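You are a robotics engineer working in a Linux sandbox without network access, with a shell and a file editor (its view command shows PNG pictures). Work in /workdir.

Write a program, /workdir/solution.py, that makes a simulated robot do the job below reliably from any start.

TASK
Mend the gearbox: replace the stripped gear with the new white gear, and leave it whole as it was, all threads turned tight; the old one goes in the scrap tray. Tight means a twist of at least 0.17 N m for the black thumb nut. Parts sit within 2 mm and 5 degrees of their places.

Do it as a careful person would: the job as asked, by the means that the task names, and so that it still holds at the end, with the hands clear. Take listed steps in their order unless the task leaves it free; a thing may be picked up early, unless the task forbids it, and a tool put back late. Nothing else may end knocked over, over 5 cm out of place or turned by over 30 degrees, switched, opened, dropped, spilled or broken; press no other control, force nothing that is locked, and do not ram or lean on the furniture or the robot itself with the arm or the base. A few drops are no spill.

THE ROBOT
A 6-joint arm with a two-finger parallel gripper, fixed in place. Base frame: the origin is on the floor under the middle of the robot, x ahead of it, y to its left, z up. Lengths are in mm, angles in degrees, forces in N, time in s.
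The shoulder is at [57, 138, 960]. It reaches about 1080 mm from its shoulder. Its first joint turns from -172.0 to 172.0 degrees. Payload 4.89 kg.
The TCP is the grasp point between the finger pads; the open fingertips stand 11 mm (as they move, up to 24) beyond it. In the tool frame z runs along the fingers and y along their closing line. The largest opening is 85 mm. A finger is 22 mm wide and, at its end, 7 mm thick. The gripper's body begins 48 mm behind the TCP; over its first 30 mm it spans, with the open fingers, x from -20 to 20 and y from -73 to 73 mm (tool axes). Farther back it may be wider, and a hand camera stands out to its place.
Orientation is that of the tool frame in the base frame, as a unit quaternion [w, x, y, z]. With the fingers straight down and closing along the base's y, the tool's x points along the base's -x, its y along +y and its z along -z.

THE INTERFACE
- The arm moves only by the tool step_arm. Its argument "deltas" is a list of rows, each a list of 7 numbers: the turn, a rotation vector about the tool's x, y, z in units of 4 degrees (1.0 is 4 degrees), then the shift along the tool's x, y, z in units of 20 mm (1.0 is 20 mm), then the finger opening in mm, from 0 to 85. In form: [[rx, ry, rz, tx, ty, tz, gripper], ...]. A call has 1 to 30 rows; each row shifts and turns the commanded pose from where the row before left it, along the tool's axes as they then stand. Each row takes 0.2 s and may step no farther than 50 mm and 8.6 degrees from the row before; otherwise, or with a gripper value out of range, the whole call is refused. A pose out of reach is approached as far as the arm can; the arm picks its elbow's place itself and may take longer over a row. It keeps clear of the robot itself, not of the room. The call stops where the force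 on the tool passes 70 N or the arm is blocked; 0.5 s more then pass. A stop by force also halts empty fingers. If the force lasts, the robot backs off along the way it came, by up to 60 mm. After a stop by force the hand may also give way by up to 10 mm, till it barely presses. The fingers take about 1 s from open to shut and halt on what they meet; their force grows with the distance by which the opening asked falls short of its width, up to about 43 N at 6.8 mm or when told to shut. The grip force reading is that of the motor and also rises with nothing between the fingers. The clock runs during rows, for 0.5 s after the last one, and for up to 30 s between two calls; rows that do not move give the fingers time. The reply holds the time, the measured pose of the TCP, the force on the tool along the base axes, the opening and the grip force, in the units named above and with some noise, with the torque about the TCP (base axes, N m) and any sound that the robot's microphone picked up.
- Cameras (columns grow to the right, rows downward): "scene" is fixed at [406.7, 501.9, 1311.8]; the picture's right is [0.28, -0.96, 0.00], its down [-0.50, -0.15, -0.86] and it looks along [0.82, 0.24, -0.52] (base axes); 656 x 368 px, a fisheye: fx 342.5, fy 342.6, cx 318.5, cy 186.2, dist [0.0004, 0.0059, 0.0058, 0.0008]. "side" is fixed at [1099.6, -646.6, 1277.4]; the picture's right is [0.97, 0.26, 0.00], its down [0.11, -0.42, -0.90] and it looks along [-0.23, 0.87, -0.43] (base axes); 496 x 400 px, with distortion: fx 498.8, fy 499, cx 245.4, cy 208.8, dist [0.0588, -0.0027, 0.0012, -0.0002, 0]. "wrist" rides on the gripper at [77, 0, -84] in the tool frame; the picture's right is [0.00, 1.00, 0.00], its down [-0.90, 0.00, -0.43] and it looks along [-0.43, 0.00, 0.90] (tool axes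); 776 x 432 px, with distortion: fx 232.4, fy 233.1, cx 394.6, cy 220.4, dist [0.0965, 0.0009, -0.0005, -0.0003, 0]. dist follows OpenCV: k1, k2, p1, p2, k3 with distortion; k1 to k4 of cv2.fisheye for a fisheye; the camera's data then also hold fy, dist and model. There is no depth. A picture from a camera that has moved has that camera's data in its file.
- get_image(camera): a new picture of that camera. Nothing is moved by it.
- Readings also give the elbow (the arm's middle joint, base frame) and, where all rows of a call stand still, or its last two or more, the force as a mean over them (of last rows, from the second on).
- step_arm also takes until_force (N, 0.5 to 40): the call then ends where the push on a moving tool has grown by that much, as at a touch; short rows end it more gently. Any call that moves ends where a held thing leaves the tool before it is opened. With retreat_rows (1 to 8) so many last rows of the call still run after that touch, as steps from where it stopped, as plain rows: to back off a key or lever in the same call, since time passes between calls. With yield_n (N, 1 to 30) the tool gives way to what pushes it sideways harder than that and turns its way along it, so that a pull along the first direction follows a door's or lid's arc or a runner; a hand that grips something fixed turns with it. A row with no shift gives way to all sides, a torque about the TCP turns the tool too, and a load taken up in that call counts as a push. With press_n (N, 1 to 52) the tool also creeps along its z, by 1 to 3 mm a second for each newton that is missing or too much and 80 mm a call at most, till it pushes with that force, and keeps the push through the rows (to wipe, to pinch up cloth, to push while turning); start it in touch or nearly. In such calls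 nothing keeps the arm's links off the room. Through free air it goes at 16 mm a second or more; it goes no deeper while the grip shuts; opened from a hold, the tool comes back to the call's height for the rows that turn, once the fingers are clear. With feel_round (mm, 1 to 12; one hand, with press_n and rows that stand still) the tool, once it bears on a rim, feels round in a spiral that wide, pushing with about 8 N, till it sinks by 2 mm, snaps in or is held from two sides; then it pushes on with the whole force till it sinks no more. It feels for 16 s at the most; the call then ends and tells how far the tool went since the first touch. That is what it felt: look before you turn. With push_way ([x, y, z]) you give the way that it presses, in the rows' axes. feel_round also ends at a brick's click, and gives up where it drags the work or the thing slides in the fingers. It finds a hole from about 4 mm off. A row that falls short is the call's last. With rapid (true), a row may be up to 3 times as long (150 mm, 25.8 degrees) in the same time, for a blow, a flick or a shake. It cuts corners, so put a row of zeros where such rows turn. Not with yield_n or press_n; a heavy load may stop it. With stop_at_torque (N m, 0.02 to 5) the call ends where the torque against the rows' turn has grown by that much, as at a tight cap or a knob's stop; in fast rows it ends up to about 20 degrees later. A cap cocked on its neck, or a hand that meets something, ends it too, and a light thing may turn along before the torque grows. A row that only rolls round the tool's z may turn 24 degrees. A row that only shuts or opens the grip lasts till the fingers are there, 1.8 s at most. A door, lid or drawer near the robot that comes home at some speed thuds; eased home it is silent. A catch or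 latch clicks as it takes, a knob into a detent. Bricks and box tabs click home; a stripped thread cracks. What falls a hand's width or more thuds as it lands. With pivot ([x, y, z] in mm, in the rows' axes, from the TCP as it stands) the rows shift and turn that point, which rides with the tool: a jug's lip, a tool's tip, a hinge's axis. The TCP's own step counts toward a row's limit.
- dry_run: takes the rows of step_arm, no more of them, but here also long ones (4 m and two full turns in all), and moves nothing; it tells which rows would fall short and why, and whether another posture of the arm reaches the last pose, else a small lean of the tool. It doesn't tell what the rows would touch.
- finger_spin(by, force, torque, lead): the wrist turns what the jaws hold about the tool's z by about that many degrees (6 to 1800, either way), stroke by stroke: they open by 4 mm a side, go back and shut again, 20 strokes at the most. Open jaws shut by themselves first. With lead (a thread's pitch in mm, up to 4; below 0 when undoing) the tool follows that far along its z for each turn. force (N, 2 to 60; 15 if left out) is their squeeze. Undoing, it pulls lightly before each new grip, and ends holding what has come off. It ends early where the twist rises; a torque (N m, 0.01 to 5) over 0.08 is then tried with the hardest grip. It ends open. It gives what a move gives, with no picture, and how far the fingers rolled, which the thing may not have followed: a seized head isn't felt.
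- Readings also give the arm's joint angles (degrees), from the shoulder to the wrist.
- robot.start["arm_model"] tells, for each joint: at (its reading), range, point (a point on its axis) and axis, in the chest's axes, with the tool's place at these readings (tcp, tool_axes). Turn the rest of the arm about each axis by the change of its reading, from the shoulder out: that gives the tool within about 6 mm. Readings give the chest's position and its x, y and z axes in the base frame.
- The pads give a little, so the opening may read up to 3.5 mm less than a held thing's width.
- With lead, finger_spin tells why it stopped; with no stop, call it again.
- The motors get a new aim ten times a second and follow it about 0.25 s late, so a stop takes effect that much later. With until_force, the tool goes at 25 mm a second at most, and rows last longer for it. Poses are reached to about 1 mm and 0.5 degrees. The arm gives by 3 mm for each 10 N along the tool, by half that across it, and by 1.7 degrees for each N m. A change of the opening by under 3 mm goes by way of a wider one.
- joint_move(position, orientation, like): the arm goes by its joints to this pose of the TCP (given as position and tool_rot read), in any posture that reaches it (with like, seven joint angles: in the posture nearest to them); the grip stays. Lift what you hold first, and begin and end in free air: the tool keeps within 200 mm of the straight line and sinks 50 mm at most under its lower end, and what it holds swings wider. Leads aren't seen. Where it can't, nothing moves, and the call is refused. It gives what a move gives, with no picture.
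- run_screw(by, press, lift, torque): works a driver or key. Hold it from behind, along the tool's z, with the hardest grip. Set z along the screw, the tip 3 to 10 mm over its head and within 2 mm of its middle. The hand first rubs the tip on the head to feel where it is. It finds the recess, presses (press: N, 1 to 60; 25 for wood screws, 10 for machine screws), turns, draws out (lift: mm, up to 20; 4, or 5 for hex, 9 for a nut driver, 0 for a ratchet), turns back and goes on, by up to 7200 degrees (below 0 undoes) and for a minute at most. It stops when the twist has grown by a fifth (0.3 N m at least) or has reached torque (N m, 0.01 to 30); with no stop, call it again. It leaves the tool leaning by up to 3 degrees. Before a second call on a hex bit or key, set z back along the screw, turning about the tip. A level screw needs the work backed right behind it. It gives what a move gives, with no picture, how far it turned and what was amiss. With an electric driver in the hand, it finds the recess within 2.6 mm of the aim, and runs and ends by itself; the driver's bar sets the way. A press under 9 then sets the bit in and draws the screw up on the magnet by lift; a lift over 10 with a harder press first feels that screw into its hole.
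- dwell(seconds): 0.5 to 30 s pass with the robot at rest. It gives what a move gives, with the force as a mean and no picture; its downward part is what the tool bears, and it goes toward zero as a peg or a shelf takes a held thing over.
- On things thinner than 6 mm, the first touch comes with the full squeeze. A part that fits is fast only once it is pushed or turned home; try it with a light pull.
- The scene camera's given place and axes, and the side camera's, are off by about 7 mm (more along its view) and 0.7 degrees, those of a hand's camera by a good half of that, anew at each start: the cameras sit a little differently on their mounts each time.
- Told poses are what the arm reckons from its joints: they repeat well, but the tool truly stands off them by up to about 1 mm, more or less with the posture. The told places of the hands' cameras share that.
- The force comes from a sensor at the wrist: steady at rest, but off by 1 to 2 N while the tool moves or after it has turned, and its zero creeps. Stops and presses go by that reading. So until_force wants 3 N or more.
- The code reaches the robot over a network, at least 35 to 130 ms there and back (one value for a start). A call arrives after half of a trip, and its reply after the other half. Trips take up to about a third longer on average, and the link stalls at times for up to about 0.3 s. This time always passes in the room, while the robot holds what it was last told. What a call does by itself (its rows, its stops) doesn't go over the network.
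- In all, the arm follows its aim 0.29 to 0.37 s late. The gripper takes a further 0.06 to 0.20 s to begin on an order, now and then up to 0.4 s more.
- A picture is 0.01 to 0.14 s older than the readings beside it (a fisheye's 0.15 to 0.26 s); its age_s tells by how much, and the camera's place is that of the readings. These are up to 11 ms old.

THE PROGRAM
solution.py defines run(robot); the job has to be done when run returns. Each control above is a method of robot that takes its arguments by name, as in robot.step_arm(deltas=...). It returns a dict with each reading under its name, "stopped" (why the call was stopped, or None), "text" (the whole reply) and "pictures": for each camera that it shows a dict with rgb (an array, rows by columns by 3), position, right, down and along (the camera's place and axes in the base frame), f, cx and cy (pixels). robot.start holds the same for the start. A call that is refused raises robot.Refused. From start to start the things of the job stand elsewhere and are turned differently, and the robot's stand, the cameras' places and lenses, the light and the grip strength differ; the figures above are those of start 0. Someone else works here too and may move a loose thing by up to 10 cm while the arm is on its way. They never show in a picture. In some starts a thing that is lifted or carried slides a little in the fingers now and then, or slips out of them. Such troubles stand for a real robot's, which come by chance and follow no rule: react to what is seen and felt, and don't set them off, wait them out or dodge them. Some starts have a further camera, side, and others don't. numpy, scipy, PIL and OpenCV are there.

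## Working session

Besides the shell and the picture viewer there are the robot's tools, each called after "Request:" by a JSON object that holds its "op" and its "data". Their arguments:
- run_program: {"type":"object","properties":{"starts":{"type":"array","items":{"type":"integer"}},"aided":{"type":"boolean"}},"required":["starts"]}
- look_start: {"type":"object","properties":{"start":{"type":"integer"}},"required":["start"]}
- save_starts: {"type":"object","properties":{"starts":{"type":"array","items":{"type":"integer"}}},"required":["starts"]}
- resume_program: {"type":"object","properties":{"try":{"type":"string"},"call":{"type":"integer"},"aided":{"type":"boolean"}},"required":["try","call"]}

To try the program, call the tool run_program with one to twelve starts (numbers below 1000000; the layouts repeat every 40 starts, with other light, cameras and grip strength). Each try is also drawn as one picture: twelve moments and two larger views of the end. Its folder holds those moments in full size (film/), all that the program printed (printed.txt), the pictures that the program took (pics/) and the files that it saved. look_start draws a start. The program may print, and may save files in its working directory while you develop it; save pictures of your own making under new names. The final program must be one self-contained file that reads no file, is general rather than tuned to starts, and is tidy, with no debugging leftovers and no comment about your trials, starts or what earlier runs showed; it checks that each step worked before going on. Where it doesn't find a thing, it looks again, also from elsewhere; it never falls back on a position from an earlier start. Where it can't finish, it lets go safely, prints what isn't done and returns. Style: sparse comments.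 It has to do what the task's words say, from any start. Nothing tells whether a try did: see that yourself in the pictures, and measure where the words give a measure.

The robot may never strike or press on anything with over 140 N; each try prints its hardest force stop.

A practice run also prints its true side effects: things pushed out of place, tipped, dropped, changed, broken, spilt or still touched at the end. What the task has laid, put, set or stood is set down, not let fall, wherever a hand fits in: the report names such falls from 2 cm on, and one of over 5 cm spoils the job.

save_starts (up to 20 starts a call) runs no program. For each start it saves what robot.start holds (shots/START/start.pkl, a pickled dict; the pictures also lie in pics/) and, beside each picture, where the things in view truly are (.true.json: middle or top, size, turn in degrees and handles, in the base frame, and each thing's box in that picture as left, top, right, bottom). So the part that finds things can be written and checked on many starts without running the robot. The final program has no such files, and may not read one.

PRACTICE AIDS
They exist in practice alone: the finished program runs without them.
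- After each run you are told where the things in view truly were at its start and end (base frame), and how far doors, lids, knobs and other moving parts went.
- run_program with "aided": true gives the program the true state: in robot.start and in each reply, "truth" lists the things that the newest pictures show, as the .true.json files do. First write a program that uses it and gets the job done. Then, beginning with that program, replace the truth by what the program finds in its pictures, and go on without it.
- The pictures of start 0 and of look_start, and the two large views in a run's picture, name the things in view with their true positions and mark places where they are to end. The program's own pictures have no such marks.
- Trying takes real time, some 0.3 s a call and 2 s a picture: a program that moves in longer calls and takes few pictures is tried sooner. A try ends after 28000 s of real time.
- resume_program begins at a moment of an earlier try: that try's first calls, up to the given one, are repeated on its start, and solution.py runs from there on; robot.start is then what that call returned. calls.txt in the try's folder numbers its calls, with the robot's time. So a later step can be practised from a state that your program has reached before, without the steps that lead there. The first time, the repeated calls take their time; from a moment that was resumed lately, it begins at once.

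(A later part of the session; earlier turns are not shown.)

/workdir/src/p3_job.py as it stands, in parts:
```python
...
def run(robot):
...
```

Request:
{"op": "run_program", "data": {"starts": [112,113,114,115,116,117,118,119,120,121,122,123]}}

```text
start 112: the program ran to its end; ended at 833 s after 493 calls; force stops 0; side effects: none; picture: runs/047_start112/film.png
truly, at the start (base frame, mm): gearbox frame middle [713.0, 436.0, 788.0], turned 0.0 degrees; gearbox cover middle [713.0, 436.0, 824.0], turned 0.0 degrees; white gear middle [480.0, 555.0, 768.0], turned 17.0 degrees; blue gear middle [724.0, 436.0, 805.0], turned 0.0 degrees; green gear middle [758.0, 436.0, 809.0], turned 0.0 degrees; black thumb nut middle [628.0, 436.0, 826.0], turned 0.0 degrees; black thumb nut middle [798.0, 436.0, 826.0], turned 0.0 degrees; stripped gear middle [690.0, 438.0, 801.0], turned 0.0 degrees; tray scrap top [824.0, 290.0, 754.0], turned -43.0 degrees; scrap tray middle [824.0, 290.0, 760.0], turned -43.0 degrees
truly, at the end (base frame, mm): gearbox frame middle [713.0, 436.0, 788.0], turned 0.0 degrees; gearbox cover middle [713.0, 436.0, 824.0], turned 0.0 degrees; white gear middle [689.0, 436.0, 801.0], turned 74.0 degrees; blue gear middle [724.0, 436.0, 805.0], turned 178.0 degrees; green gear middle [759.0, 436.0, 809.0], turned 1.0 degrees; black thumb nut middle [628.0, 436.0, 826.0], turned 134.0 degrees; black thumb nut middle [798.0, 436.0, 826.0], turned 137.0 degrees; stripped gear middle [823.0, 289.0, 768.0], turned 120.0 degrees; tray scrap top [824.0, 290.0, 754.0], turned -43.0 degrees; white rook middle [843.0, 565.0, 770.0], turned -16.0 degrees; white knight middle [853.0, 554.0, 770.0], turned 59.0 degrees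; white bishop middle [865.0, 544.0, 771.0], turned -16.0 degrees; white queen middle [875.0, 533.0, 772.0], turned -33.0 degrees; white pawn middle [853.0, 577.0, 768.0], turned -52.0 degrees; white pawn middle [865.0, 566.0, 768.0], turned -46.0 degrees; white king middle [886.0, 522.0, 773.0], turned -45.0 degrees
truly, parts that move: carton lid turns from 0 (shut) to 150 (open) degrees: -0 at the start, -0 to -0 on the way, -0 at the end

start 113: the program ran to its end; ended at 874 s after 513 calls; force stops 0; side effects: none; picture: runs/047_start113/film.png
truly, at the start (base frame, mm): gearbox frame middle [701.0, 379.0, 788.0], turned -30.0 degrees; gearbox cover middle [701.0, 379.0, 824.0], turned -30.0 degrees; white gear middle [494.0, 571.0, 768.0], turned -11.0 degrees; blue gear middle [711.0, 374.0, 805.0], turned -30.0 degrees; green gear middle [740.0, 356.0, 809.0], turned -30.0 degrees; black thumb nut middle [627.0, 422.0, 826.0], turned -30.0 degrees; black thumb nut middle [775.0, 337.0, 826.0], turned -30.0 degrees; stripped gear middle [682.0, 393.0, 801.0], turned -30.0 degrees; tray scrap top [824.0, 220.0, 754.0], turned -48.0 degrees
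truly, at the end (base frame, mm): gearbox frame middle [700.0, 380.0, 788.0], turned -30.0 degrees; gearbox cover middle [700.0, 380.0, 824.0], turned -30.0 degrees; white gear middle [680.0, 392.0, 801.0], turned -30.0 degrees; blue gear middle [710.0, 375.0, 805.0], turned -30.0 degrees; green gear middle [740.0, 358.0, 809.0], turned -30.0 degrees; black thumb nut middle [627.0, 423.0, 826.0], turned 114.0 degrees; black thumb nut middle [774.0, 338.0, 826.0], turned 136.0 degrees; stripped gear middle [822.0, 221.0, 768.0], turned 97.0 degrees; tray scrap top [824.0, 220.0, 754.0], turned -48.0 degrees; white knight middle [853.0, 554.0, 770.0], turned 59.0 degrees; white rook middle [843.0, 565.0, 770.0], turned -16.0 degrees; white queen middle [875.0, 533.0, 772.0], turned -33.0 degrees; white bishop middle [865.0, 544.0, 771.0], turned -16.0 degrees; white king middle [886.0, 522.0, 773.0], turned -45.0 degrees; white bishop middle [897.0, 511.0, 771.0], turned -19.0 degrees; white knight middle [908.0, 500.0, 770.0], turned 49.0 degrees
truly, parts that move: carton lid turns from 0 (shut) to 150 (open) degrees: -0 at the start, -0 to -0 on the way, -0 at the end

start 114: the program ran to its end; ended at 892 s after 523 calls; force stops 0; side effects: none; picture: runs/047_start114/film.png
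truly, at the start (base frame, mm): gearbox frame middle [774.0, 459.0, 788.0], turned -19.0 degrees; gearbox cover middle [774.0, 459.0, 824.0], turned -19.0 degrees; white gear middle [691.0, 321.0, 764.0], turned -39.0 degrees; blue gear middle [785.0, 455.0, 805.0], turned -19.0 degrees; green gear middle [818.0, 444.0, 809.0], turned -19.0 degrees; black thumb nut middle [694.0, 486.0, 826.0], turned -19.0 degrees; black thumb nut middle [855.0, 431.0, 826.0], turned -19.0 degrees; stripped gear middle [753.0, 468.0, 801.0], turned -19.0 degrees; tray scrap top [854.0, 213.0, 754.0], turned -56.0 degrees
truly, at the end (base frame, mm): gearbox frame middle [774.0, 459.0, 788.0], turned -19.0 degrees; gearbox cover middle [775.0, 459.0, 824.0], turned -19.0 degrees; white gear middle [752.0, 467.0, 801.0], turned 88.0 degrees; blue gear middle [785.0, 455.0, 805.0], turned -20.0 degrees; green gear middle [818.0, 444.0, 809.0], turned -46.0 degrees; black thumb nut middle [694.0, 486.0, 826.0], turned 112.0 degrees; black thumb nut middle [855.0, 432.0, 826.0], turned 98.0 degrees; stripped gear middle [852.0, 212.0, 768.0], turned 75.0 degrees; tray scrap top [854.0, 213.0, 754.0], turned -56.0 degrees; white rook middle [843.0, 565.0, 770.0], turned -16.0 degrees; white knight middle [853.0, 554.0, 770.0], turned 59.0 degrees; white bishop middle [865.0, 544.0, 771.0], turned -16.0 degrees; white queen middle [875.0, 533.0, 772.0], turned -33.0 degrees; white king middle [886.0, 522.0, 773.0], turned -45.0 degrees; white pawn middle [853.0, 577.0, 768.0], turned -52.0 degrees; white pawn middle [865.0, 566.0, 768.0], turned -46.0 degrees
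truly, parts that move: carton lid turns from 0 (shut) to 150 (open) degrees: -0 at the start, -0 to -0 on the way, -0 at the end; clock lever turns from -4 (shut) to 4 (open) degrees: 3.5 at the start, 3.5 to 3.5 on the way, 3.5 at the end; far chessboard half turns from 180 (shut) to 0 (open) degrees: -0 at the start, -0 to -0 on the way, -0 at the end

start 115: the program ran to its end; ended at 866 s after 500 calls; force stops 0; side effects: none; picture: runs/047_start115/film.png
truly, at the start (base frame, mm): gearbox frame middle [737.0, 570.0, 788.0], turned -45.0 degrees; gearbox cover middle [737.0, 570.0, 824.0], turned -45.0 degrees; white gear middle [593.0, 537.0, 764.0], turned -17.0 degrees; blue gear middle [745.0, 562.0, 805.0], turned -45.0 degrees; green gear middle [769.0, 538.0, 809.0], turned -45.0 degrees; black thumb nut middle [676.0, 630.0, 826.0], turned -45.0 degrees; black thumb nut middle [797.0, 511.0, 826.0], turned -45.0 degrees; stripped gear middle [722.0, 588.0, 801.0], turned -45.0 degrees; tray scrap top [855.0, 363.0, 754.0], turned -50.0 degrees
truly, at the end (base frame, mm): gearbox frame middle [738.0, 570.0, 788.0], turned -44.0 degrees; gearbox cover middle [738.0, 570.0, 824.0], turned -45.0 degrees; white gear middle [721.0, 587.0, 801.0], turned -44.0 degrees; blue gear middle [746.0, 563.0, 805.0], turned -44.0 degrees; green gear middle [770.0, 539.0, 809.0], turned -15.0 degrees; black thumb nut middle [677.0, 630.0, 826.0], turned 102.0 degrees; black thumb nut middle [798.0, 511.0, 826.0], turned 32.0 degrees; stripped gear middle [853.0, 364.0, 768.0], turned 75.0 degrees; tray scrap top [855.0, 363.0, 754.0], turned -50.0 degrees; white knight middle [818.0, 660.0, 770.0], turned 59.0 degrees; white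 rook middle [808.0, 671.0, 770.0], turned -16.0 degrees; white bishop middle [829.0, 650.0, 771.0], turned -16.0 degrees; white queen middle [840.0, 639.0, 772.0], turned -33.0 degrees; white king middle [851.0, 628.0, 773.0], turned -45.0 degrees; white bishop middle [862.0, 617.0, 771.0], turned -19.0 degrees; white pawn middle [830.0, 672.0, 768.0], turned -46.0 degrees
truly, parts that move: carton lid turns from 0 (shut) to 150 (open) degrees: -0 at the start, -0 to -0 on the way, -0 at the end; clock start and pause key slides from 0 (shut) to 2 (open) mm: -0 at the start, -0 to -0 on the way, -0 at the end; clock lever turns from -4 (shut) to 4 (open) degrees: 3.5 at the start, 3.5 to 3.5 on the way, 3.5 at the end; far chessboard half turns from 180 (shut) to 0 (open) degrees: -0 at the start, -0 to -0 on the way, -0 at the end

start 116: the program ran to its end; ended at 899 s after 501 calls; force stops 0; side effects: none; picture: runs/047_start116/film.png
truly, at the start (base frame, mm): gearbox frame middle [715.0, 317.0, 788.0], turned -59.0 degrees; gearbox cover middle [715.0, 317.0, 824.0], turned -59.0 degrees; white gear middle [552.0, 460.0, 768.0], turned 90.0 degrees; blue gear middle [720.0, 307.0, 805.0], turned -59.0 degrees; green gear middle [738.0, 278.0, 809.0], turned -59.0 degrees; black thumb nut middle [671.0, 390.0, 826.0], turned -59.0 degrees; black thumb nut middle [758.0, 244.0, 826.0], turned -59.0 degrees; stripped gear middle [705.0, 338.0, 801.0], turned -59.0 degrees; tray scrap top [893.0, 194.0, 754.0], turned -64.0 degrees
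truly, at the end (base frame, mm): gearbox frame middle [715.0, 317.0, 788.0], turned -60.0 degrees; gearbox cover middle [715.0, 316.0, 824.0], turned -60.0 degrees; white gear middle [703.0, 337.0, 801.0], turned 120.0 degrees; blue gear middle [720.0, 307.0, 805.0], turned -60.0 degrees; green gear middle [737.0, 277.0, 809.0], turned -76.0 degrees; black thumb nut middle [672.0, 390.0, 826.0], turned 111.0 degrees; black thumb nut middle [757.0, 243.0, 826.0], turned 119.0 degrees; stripped gear middle [890.0, 195.0, 768.0], turned 60.0 degrees; tray scrap top [893.0, 194.0, 754.0], turned -64.0 degrees; scrap tray middle [893.0, 194.0, 760.0], turned -64.0 degrees; white queen middle [910.0, 498.0, 772.0], turned -33.0 degrees; white king middle [922.0, 487.0, 773.0], turned -45.0 degrees; white knight middle [889.0, 519.0, 770.0], turned 59.0 degrees; white bishop middle [900.0, 509.0, 771.0], turned -16.0 degrees; white bishop middle [933.0, 476.0, 771.0], turned -19.0 degrees; white rook middle [878.0, 530.0, 770.0], turned -16.0 degrees
truly, parts that move: carton lid turns from 0 (shut) to 150 (open) degrees: -0 at the start, -0 to -0 on the way, -0 at the end; far chessboard half turns from 180 (shut) to 0 (open) degrees: -0 at the start, -0 to -0 on the way, -0 at the end

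start 117: the program ran to its end; ended at 863 s after 508 calls; force stops 0; side effects: none; picture: runs/047_start117/film.png
truly, at the start (base frame, mm): gearbox frame middle [642.0, 474.0, 788.0], turned -48.0 degrees; gearbox cover middle [642.0, 474.0, 824.0], turned -48.0 degrees; white gear middle [480.0, 642.0, 768.0], turned 78.0 degrees; blue gear middle [649.0, 466.0, 805.0], turned -48.0 degrees; green gear middle [672.0, 440.0, 809.0], turned -48.0 degrees; black thumb nut middle [584.0, 537.0, 826.0], turned -48.0 degrees; black thumb nut middle [699.0, 411.0, 826.0], turned -48.0 degrees; stripped gear middle [628.0, 493.0, 801.0], turned -48.0 degrees; tray scrap top [833.0, 370.0, 754.0], turned -29.0 degrees; spares tray middle [506.0, 684.0, 754.0], turned -51.0 degrees
truly, at the end (base frame, mm): gearbox frame middle [641.0, 475.0, 788.0], turned -48.0 degrees; gearbox cover middle [641.0, 475.0, 824.0], turned -49.0 degrees; white gear middle [626.0, 492.0, 801.0], turned 132.0 degrees; blue gear middle [649.0, 466.0, 805.0], turned -48.0 degrees; green gear middle [672.0, 441.0, 809.0], turned -64.0 degrees; black thumb nut middle [585.0, 538.0, 826.0], turned 75.0 degrees; black thumb nut middle [698.0, 411.0, 826.0], turned 121.0 degrees; stripped gear middle [834.0, 367.0, 768.0], turned 165.0 degrees; tray scrap top [833.0, 370.0, 754.0], turned -29.0 degrees; scrap tray middle [833.0, 370.0, 760.0], turned -29.0 degrees; white knight middle [818.0, 660.0, 770.0], turned 59.0 degrees; white rook middle [808.0, 671.0, 770.0], turned -16.0 degrees; white queen middle [840.0, 639.0, 772.0], turned -33.0 degrees; white bishop middle [829.0, 650.0, 771.0], turned -16.0 degrees; white king middle [851.0, 628.0, 773.0],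 turned -45.0 degrees; white bishop middle [862.0, 617.0, 771.0], turned -19.0 degrees
truly, parts that move: carton lid turns from 0 (shut) to 150 (open) degrees: -0 at the start, -0 to -0 on the way, -0 at the end; clock start and pause key slides from 0 (shut) to 2 (open) mm: -0 at the start, -0 to -0 on the way, -0 at the end; clock lever turns from -4 (shut) to 4 (open) degrees: 3.5 at the start, 3.5 to 3.5 on the way, 3.5 at the end; clock plus one minute key slides from 0 (shut) to 2 (open) mm: -0 at the start, -0 to -0 on the way, -0 at the end; clock reset key slides from 0 (shut) to 2 (open) mm: -0 at the start, -0 to -0 on the way, -0 at the end

start 118: the program ran to its end; ended at 882 s after 520 calls; force stops 0; side effects: none; picture: runs/047_start118/film.png
truly, at the start (base frame, mm): gearbox frame middle [620.0, 467.0, 788.0], turned -1.0 degrees; gearbox cover middle [620.0, 467.0, 824.0], turned -1.0 degrees; white gear middle [386.0, 570.0, 768.0], turned 175.0 degrees; blue gear middle [631.0, 467.0, 805.0], turned -1.0 degrees; green gear middle [666.0, 466.0, 809.0], turned -1.0 degrees; black thumb nut middle [535.0, 468.0, 826.0], turned -1.0 degrees; black thumb nut middle [705.0, 466.0, 826.0], turned -1.0 degrees; stripped gear middle [597.0, 469.0, 801.0], turned -1.0 degrees; tray scrap top [693.0, 259.0, 754.0], turned -68.0 degrees; spares tray middle [410.0, 620.0, 754.0], turned -35.0 degrees
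truly, at the end (base frame, mm): gearbox frame middle [621.0, 467.0, 788.0], turned -1.0 degrees; gearbox cover middle [621.0, 468.0, 824.0], turned -1.0 degrees; white gear middle [597.0, 468.0, 801.0], turned -180.0 degrees; blue gear middle [632.0, 467.0, 805.0], turned 177.0 degrees; green gear middle [666.0, 467.0, 809.0], turned -1.0 degrees; black thumb nut middle [536.0, 468.0, 826.0], turned 137.0 degrees; black thumb nut middle [706.0, 466.0, 826.0], turned 120.0 degrees; stripped gear middle [691.0, 258.0, 768.0], turned 105.0 degrees; tray scrap top [693.0, 259.0, 754.0], turned -68.0 degrees; white rook middle [737.0, 601.0, 770.0], turned -16.0 degrees; white knight middle [747.0, 590.0, 770.0], turned 59.0 degrees; white bishop middle [758.0, 580.0, 771.0], turned -16.0 degrees; white queen middle [769.0, 569.0, 772.0], turned -33.0 degrees; white pawn middle [747.0, 613.0, 768.0], turned -52.0 degrees; white king middle [780.0, 558.0, 773.0], turned -45.0 degrees; white pawn middle [759.0, 602.0, 768.0], turned -46.0 degrees
truly, parts that move: carton lid turns from 0 (shut) to 150 (open) degrees: -0 at the start, -0 to -0 on the way, -0 at the end; clock start and pause key slides from 0 (shut) to 2 (open) mm: -0 at the start, -0 to -0 on the way, -0 at the end; clock lever turns from -4 (shut) to 4 (open) degrees: 3.5 at the start, 3.5 to 3.5 on the way, 3.5 at the end

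start 119: the program ran to its end; ended at 936 s after 539 calls; force stops 0; side effects: none; picture: runs/047_start119/film.png
truly, at the start (base frame, mm): gearbox frame middle [688.0, 581.0, 788.0], turned -46.0 degrees; gearbox cover middle [688.0, 581.0, 824.0], turned -46.0 degrees; white gear middle [426.0, 661.0, 768.0], turned 113.0 degrees; blue gear middle [695.0, 573.0, 805.0], turned -46.0 degrees; green gear middle [719.0, 548.0, 809.0], turned -46.0 degrees; black thumb nut middle [629.0, 642.0, 826.0], turned -46.0 degrees; black thumb nut middle [746.0, 519.0, 826.0], turned -46.0 degrees; stripped gear middle [673.0, 599.0, 801.0], turned -46.0 degrees; tray scrap top [573.0, 478.0, 754.0], turned -168.0 degrees
truly, at the end (base frame, mm): gearbox frame middle [688.0, 580.0, 788.0], turned -47.0 degrees; gearbox cover middle [688.0, 581.0, 824.0], turned -47.0 degrees; white gear middle [672.0, 597.0, 801.0], turned 133.0 degrees; blue gear middle [696.0, 572.0, 805.0], turned -47.0 degrees; green gear middle [719.0, 547.0, 809.0], turned -62.0 degrees; black thumb nut middle [630.0, 642.0, 826.0], turned -7.0 degrees; black thumb nut middle [746.0, 519.0, 826.0], turned -37.0 degrees; stripped gear middle [573.0, 479.0, 768.0], turned -15.0 degrees; tray scrap top [573.0, 478.0, 754.0], turned -168.0 degrees; white queen middle [769.0, 639.0, 772.0], turned -33.0 degrees; white knight middle [747.0, 660.0, 770.0], turned 59.0 degrees; white bishop middle [759.0, 650.0, 771.0], turned -16.0 degrees; white rook middle [737.0, 671.0, 770.0], turned -16.0 degrees; white king middle [780.0, 628.0, 773.0], turned -45.0 degrees; white bishop middle [791.0, 617.0, 771.0], turned -19.0 degrees; white pawn middle [770.0, 661.0, 768.0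], turned -19.0 degrees
truly, parts that move: carton lid turns from 0 (shut) to 150 (open) degrees: -0 at the start, -0 to -0 on the way, -0 at the end; clock start and pause key slides from 0 (shut) to 2 (open) mm: -0 at the start, -0 to -0 on the way, -0 at the end; clock lever turns from -4 (shut) to 4 (open) degrees: 3.5 at the start, 3.5 to 3.5 on the way, 3.5 at the end; clock plus one minute key slides from 0 (shut) to 2 (open) mm: -0 at the start, -0 to -0 on the way, -0 at the end; far chessboard half turns from 180 (shut) to 0 (open) degrees: -0 at the start, -0 to -0 on the way, -0 at the end

start 120: the program ran to its end; ended at 922 s after 558 calls; force stops 0; side effects: none; picture: runs/047_start120/film.png
truly, at the start (base frame, mm): gearbox frame middle [763.0, 435.0, 788.0], turned -74.0 degrees; gearbox cover middle [763.0, 435.0, 824.0], turned -74.0 degrees; white gear middle [633.0, 661.0, 768.0], turned -3.0 degrees; blue gear middle [766.0, 424.0, 805.0], turned -74.0 degrees; green gear middle [775.0, 391.0, 809.0], turned -74.0 degrees; black thumb nut middle [739.0, 516.0, 826.0], turned -74.0 degrees; black thumb nut middle [786.0, 353.0, 826.0], turned -74.0 degrees; stripped gear middle [758.0, 458.0, 801.0], turned -74.0 degrees; tray scrap top [899.0, 287.0, 754.0], turned -52.0 degrees; spares tray middle [582.0, 661.0, 754.0], turned -59.0 degrees
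truly, at the end (base frame, mm): gearbox frame middle [762.0, 436.0, 788.0], turned -74.0 degrees; gearbox cover middle [763.0, 436.0, 824.0], turned -74.0 degrees; white gear middle [756.0, 458.0, 801.0], turned -149.0 degrees; blue gear middle [766.0, 425.0, 805.0], turned -73.0 degrees; green gear middle [775.0, 392.0, 809.0], turned -75.0 degrees; black thumb nut middle [739.0, 518.0, 826.0], turned 51.0 degrees; black thumb nut middle [786.0, 354.0, 826.0], turned 73.0 degrees; stripped gear middle [896.0, 285.0, 768.0], turned 90.0 degrees; tray scrap top [899.0, 287.0, 754.0], turned -52.0 degrees; scrap tray middle [899.0, 287.0, 760.0], turned -52.0 degrees; white queen middle [946.0, 604.0, 772.0], turned -33.0 degrees; white king middle [957.0, 593.0, 773.0], turned -45.0 degrees; white bishop middle [968.0, 582.0, 771.0], turned -19.0 degrees; white bishop middle [935.0, 615.0, 771.0], turned -16.0 degrees; white knight middle [924.0, 625.0, 770.0], turned 59.0 degrees; white knight middle [979.0, 571.0, 770.0], turned 49.0 degrees
truly, parts that move: carton lid turns from 0 (shut) to 150 (open) degrees: -0 at the start, -0 to -0 on the way, -0 at the end

start 121: the program ran to its end; ended at 889 s after 525 calls; force stops 0; side effects: none; picture: runs/047_start121/film.png
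truly, at the start (base frame, mm): gearbox frame middle [619.0, 412.0, 788.0], turned -70.0 degrees; gearbox cover middle [619.0, 412.0, 824.0], turned -70.0 degrees; white gear middle [518.0, 615.0, 768.0], turned 33.0 degrees; blue gear middle [623.0, 401.0, 805.0], turned -70.0 degrees; green gear middle [635.0, 369.0, 809.0], turned -70.0 degrees; black thumb nut middle [590.0, 491.0, 826.0], turned -70.0 degrees; black thumb nut middle [649.0, 332.0, 826.0], turned -70.0 degrees; stripped gear middle [613.0, 434.0, 801.0], turned -70.0 degrees; tray scrap top [789.0, 280.0, 754.0], turned -44.0 degrees; scrap tray middle [789.0, 280.0, 760.0], turned -44.0 degrees
truly, at the end (base frame, mm): gearbox frame middle [620.0, 411.0, 788.0], turned -70.0 degrees; gearbox cover middle [620.0, 411.0, 824.0], turned -70.0 degrees; white gear middle [612.0, 433.0, 801.0], turned -69.0 degrees; blue gear middle [624.0, 401.0, 805.0], turned -71.0 degrees; green gear middle [635.0, 368.0, 809.0], turned -70.0 degrees; black thumb nut middle [591.0, 491.0, 826.0], turned 88.0 degrees; black thumb nut middle [649.0, 331.0, 826.0], turned -164.0 degrees; stripped gear middle [789.0, 281.0, 768.0], turned 76.0 degrees; tray scrap top [789.0, 280.0, 754.0], turned -44.0 degrees; scrap tray middle [789.0, 280.0, 760.0], turned -44.0 degrees; white king middle [816.0, 593.0, 773.0], turned -45.0 degrees; white queen middle [804.0, 604.0, 772.0], turned -33.0 degrees; white bishop middle [827.0, 582.0, 771.0], turned -19.0 degrees; white knight middle [838.0, 571.0, 770.0], turned 49.0 degrees; wooden piece tray middle [882.0, 436.0, 757.0], turned -41.0 degrees; white rook middle [848.0, 560.0, 770.0], turned -53.0 degrees
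truly, parts that move: carton lid turns from 0 (shut) to 150 (open) degrees: -0 at the start, -0 to -0 on the way, -0 at the end; clock start and pause key slides from 0 (shut) to 2 (open) mm: -0 at the start, -0 to -0 on the way, -0 at the end; clock lever turns from -4 (shut) to 4 (open) degrees: 3.5 at the start, 3.5 to 3.5 on the way, 3.5 at the end

start 122: the program ran to its end; ended at 848 s after 493 calls; force stops 0; side effects: none; picture: runs/047_start122/film.png
truly, at the start (base frame, mm): gearbox frame middle [771.0, 470.0, 788.0], turned -61.0 degrees; gearbox cover middle [771.0, 470.0, 824.0], turned -61.0 degrees; white gear middle [591.0, 590.0, 768.0], turned 117.0 degrees; blue gear middle [776.0, 460.0, 805.0], turned -61.0 degrees; green gear middle [793.0, 430.0, 809.0], turned -61.0 degrees; black thumb nut middle [730.0, 545.0, 826.0], turned -61.0 degrees; black thumb nut middle [812.0, 395.0, 826.0], turned -61.0 degrees; stripped gear middle [762.0, 491.0, 801.0], turned -61.0 degrees; tray scrap top [774.0, 222.0, 754.0], turned -47.0 degrees; spares tray middle [539.0, 580.0, 754.0], turned -23.0 degrees
truly, at the end (base frame, mm): gearbox frame middle [771.0, 470.0, 788.0], turned -62.0 degrees; gearbox cover middle [771.0, 469.0, 824.0], turned -62.0 degrees; white gear middle [760.0, 491.0, 801.0], turned 119.0 degrees; blue gear middle [776.0, 460.0, 805.0], turned -62.0 degrees; green gear middle [792.0, 430.0, 809.0], turned -123.0 degrees; black thumb nut middle [730.0, 545.0, 826.0], turned 94.0 degrees; black thumb nut middle [811.0, 395.0, 826.0], turned 47.0 degrees; stripped gear middle [776.0, 221.0, 768.0], turned -90.0 degrees; tray scrap top [774.0, 222.0, 754.0], turned -47.0 degrees; white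 knight middle [853.0, 554.0, 770.0], turned 59.0 degrees; white queen middle [875.0, 533.0, 772.0], turned -33.0 degrees; white bishop middle [865.0, 544.0, 771.0], turned -16.0 degrees; white rook middle [843.0, 565.0, 770.0], turned -16.0 degrees; white king middle [886.0, 522.0, 773.0], turned -45.0 degrees; white bishop middle [897.0, 511.0, 771.0], turned -19.0 degrees; white pawn middle [876.0, 555.0, 768.0], turned -19.0 degrees
truly, parts that move: carton lid turns from 0 (shut) to 150 (open) degrees: -0 at the start, -0 to -0 on the way, -0 at the end

start 123: the program ran to its end; ended at 900 s after 517 calls; force stops 0; side effects: none; picture: runs/047_start123/film.png
truly, at the start (base frame, mm): gearbox frame middle [748.0, 446.0, 788.0], turned -44.0 degrees; gearbox cover middle [748.0, 446.0, 824.0], turned -44.0 degrees; white gear middle [567.0, 541.0, 768.0], turned 28.0 degrees; blue gear middle [756.0, 438.0, 805.0], turned -44.0 degrees; green gear middle [781.0, 414.0, 809.0], turned -44.0 degrees; black thumb nut middle [687.0, 505.0, 826.0], turned -44.0 degrees; black thumb nut middle [809.0, 386.0, 826.0], turned -44.0 degrees; stripped gear middle [733.0, 463.0, 801.0], turned -44.0 degrees; tray scrap top [837.0, 199.0, 754.0], turned -43.0 degrees; spares tray middle [530.0, 510.0, 754.0], turned -45.0 degrees
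truly, at the end (base frame, mm): gearbox frame middle [749.0, 446.0, 788.0], turned -44.0 degrees; gearbox cover middle [749.0, 446.0, 824.0], turned -44.0 degrees; white gear middle [732.0, 462.0, 801.0], turned 61.0 degrees; blue gear middle [757.0, 438.0, 805.0], turned -89.0 degrees; green gear middle [781.0, 414.0, 809.0], turned 168.0 degrees; black thumb nut middle [688.0, 505.0, 826.0], turned 91.0 degrees; black thumb nut middle [809.0, 387.0, 826.0], turned -74.0 degrees; stripped gear middle [835.0, 197.0, 768.0], turned 105.0 degrees; tray scrap top [837.0, 199.0, 754.0], turned -43.0 degrees; white knight middle [853.0, 554.0, 770.0], turned 59.0 degrees; white rook middle [843.0, 566.0, 770.0], turned -16.0 degrees; white bishop middle [864.0, 544.0, 771.0], turned -16.0 degrees; white queen middle [875.0, 534.0, 772.0], turned -33.0 degrees; white king middle [886.0, 522.0, 773.0], turned -45.0 degrees; white bishop middle [897.0, 511.0, 771.0], turned -19.0 degrees; white pawn middle [865.0, 566.0, 768.0], turned -46.0 degrees
truly, parts that move: carton lid turns from 0 (shut) to 150 (open) degrees: -0 at the start, -0 to -0 on the way, -0 at the end; clock lever turns from -4 (shut) to 4 (open) degrees: 3.5 at the start, 3.5 to 3.5 on the way, 3.5 at the end
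```

View /workdir/runs/047_start120/film.png

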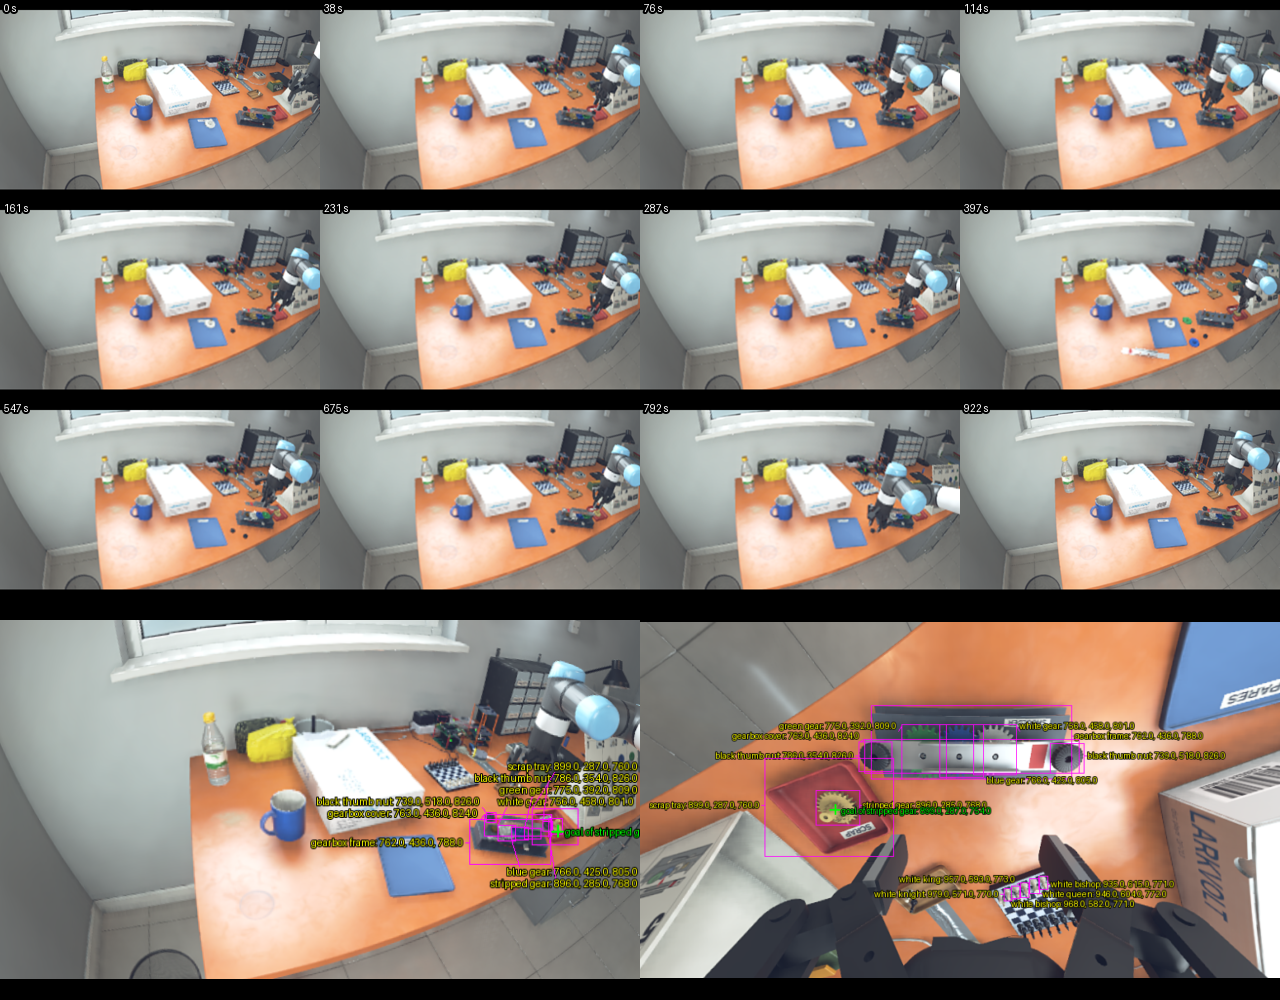

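```bash
cd /workdir; for d in runs/047_start*; do echo -n "$d pics=$(grep -c get_image $d/calls.txt) printed=$(wc -c < $d/printed.txt) : "; awk '{ if ($4=="get_image"){printf "%d ", n; n=0} else n++ }' $d/calls.txt; echo; done; ls runs/047_start120/pics | head; cat slips.py
```

```text
runs/047_start112 pics=68 printed=0 : 1 1 1 1 1 1 1 1 2 1 1 1 2 1 49 1 53 1 12 1 11 1 16 1 11 6 1 7 7 2 1 12 1 5 3 1 3 2 2 1 12 1 2 2 2 1 11 1 7 2 2 1 8 1 7 4 2 1 60 1 4 2 2 1 57 1 1 1 
runs/047_start113 pics=65 printed=0 : 1 1 1 1 1 1 1 1 2 1 1 1 2 1 55 1 56 1 13 1 16 1 12 1 7 6 1 7 7 2 1 12 1 7 7 2 1 8 1 7 4 2 1 11 1 2 7 2 1 9 1 2 2 2 1 62 1 7 7 2 1 66 1 1 1 
runs/047_start114 pics=68 printed=0 : 1 1 1 1 1 1 1 1 2 1 1 1 2 1 56 1 52 1 12 1 13 1 11 1 11 6 1 2 3 1 3 7 2 1 12 1 7 7 2 1 11 1 3 2 2 1 6 1 6 7 2 1 11 1 7 4 2 1 67 1 7 7 2 1 65 1 1 1 
runs/047_start115 pics=65 printed=0 : 1 1 1 1 1 1 1 1 2 1 1 1 2 1 50 1 54 1 16 1 11 1 12 1 11 6 1 4 2 2 1 12 1 7 7 2 1 8 1 2 7 2 1 10 1 4 4 2 1 11 1 2 2 2 1 64 1 7 3 2 1 70 1 1 1 
runs/047_start116 pics=65 printed=0 : 1 1 1 1 1 1 1 1 2 1 1 1 2 1 51 1 51 1 16 1 16 1 16 1 11 6 1 5 2 2 1 11 1 7 7 2 1 11 1 3 2 2 1 11 1 2 6 2 1 7 1 7 2 2 1 62 1 7 4 2 1 64 1 1 1 
runs/047_start117 pics=65 printed=0 : 1 1 1 1 1 1 1 1 2 1 1 1 2 1 55 1 56 1 16 1 16 1 16 1 11 6 1 7 7 2 1 8 1 7 6 2 1 12 1 3 7 2 1 6 1 2 7 2 1 11 1 3 2 2 1 64 1 4 2 2 1 60 1 1 1 
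runs/047_start118 pics=65 printed=0 : 1 1 1 1 1 1 1 1 2 1 1 1 2 1 51 1 56 1 16 1 14 1 14 1 8 6 1 7 2 2 1 12 1 2 7 2 1 12 1 7 6 2 1 11 1 7 7 2 1 6 1 7 7 2 1 63 1 7 7 2 1 64 1 1 1 
runs/047_start119 pics=72 printed=0 : 1 1 1 1 1 1 1 1 2 1 1 1 2 1 50 1 54 1 16 1 16 1 11 1 10 6 1 7 7 2 1 12 1 7 7 2 1 12 1 7 7 2 1 6 1 2 2 2 1 6 1 1 2 2 2 1 6 1 7 7 2 1 64 1 7 7 2 1 66 1 1 1 
runs/047_start120 pics=77 printed=0 : 1 1 1 1 1 1 2 1 1 2 1 1 2 1 50 1 51 1 16 1 16 1 16 1 11 6 1 3 2 2 1 12 1 7 7 2 1 12 1 2 2 2 1 6 1 5 6 2 1 6 1 1 7 7 4 1 1 7 7 2 1 11 1 6 2 2 1 63 1 7 7 2 1 60 1 1 1 
runs/047_start121 pics=68 printed=0 : 1 1 1 1 1 1 2 1 1 2 1 1 2 1 51 1 54 1 12 1 16 1 16 1 8 6 1 7 3 1 2 7 2 1 19 1 7 7 2 1 12 1 2 2 2 1 11 1 2 7 2 1 14 1 7 4 2 1 63 1 2 2 2 1 63 1 1 1 
runs/047_start122 pics=65 printed=0 : 1 1 1 1 1 1 1 1 2 1 1 1 2 1 55 1 51 1 16 1 14 1 16 1 10 6 1 5 3 2 1 12 1 7 3 2 1 8 1 3 2 2 1 11 1 7 4 2 1 11 1 2 2 2 1 63 1 3 2 2 1 63 1 1 1 
runs/047_start123 pics=65 printed=0 : 1 1 1 1 1 1 1 1 2 1 1 1 2 1 50 1 51 1 13 1 16 1 16 1 11 6 1 7 7 2 1 12 1 7 7 2 1 8 1 2 7 2 1 11 1 4 5 2 1 11 1 7 4 2 1 65 1 7 5 2 1 64 1 1 1 
000_scene.json
000_scene.png
000_side.json
000_side.png
000_wrist.json
000_wrist.png
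002_wrist.json
002_wrist.png
005_wrist.json
005_wrist.png
import sys,glob,re
for d in sorted(glob.glob('/workdir/runs/%s*_start*'%(sys.argv[1] if len(sys.argv)>1 else ''))):
    try: L=open(d+'/log.txt').read().split('\n')
    except: continue
    for i,l in enumerate(L):
        if '!! Lost' in l or '!! Askew' in l:
            c=[x for x in L[:i] if '      . ' in x][-3:]
            slip=any('left the tool' in x for x in c)
            print(d[14:],l[:70],'SLIP' if slip else '')
            if slip or 'take_out' in l:
                for x in c: print('     ',re.sub(r' +',' ',x)[:190])
```

```bash
cd /workdir && python - <<'E'
import glob,cv2,numpy as np
def sheet(run,idx,out):
    fs=sorted(glob.glob(f'runs/{run}/pics/*_wrist.png'))[1:]
    ims=[]
    for i in idx:
        im=cv2.imread(fs[i]); im=cv2.resize(im,(516,288),interpolation=cv2.INTER_AREA); cv2.putText(im,run[-3:]+' '+fs[i].split('/')[-1][:3],(5,20),0,0.6,(0,255,0),2); ims.append(im)
    return ims
ims=sheet('047_start120',range(50,65),0)
cv2.imwrite('v/a.png',np.vstack([np.hstack(ims[k:k+3]) for k in range(0,15,3)]))
ims=sheet('047_start119',range(49,58),0)
cv2.imwrite('v/b.png',np.vstack([np.hstack(ims[k:k+3]) for k in range(0,9,3)]))
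E
```

```text
(no output)
```

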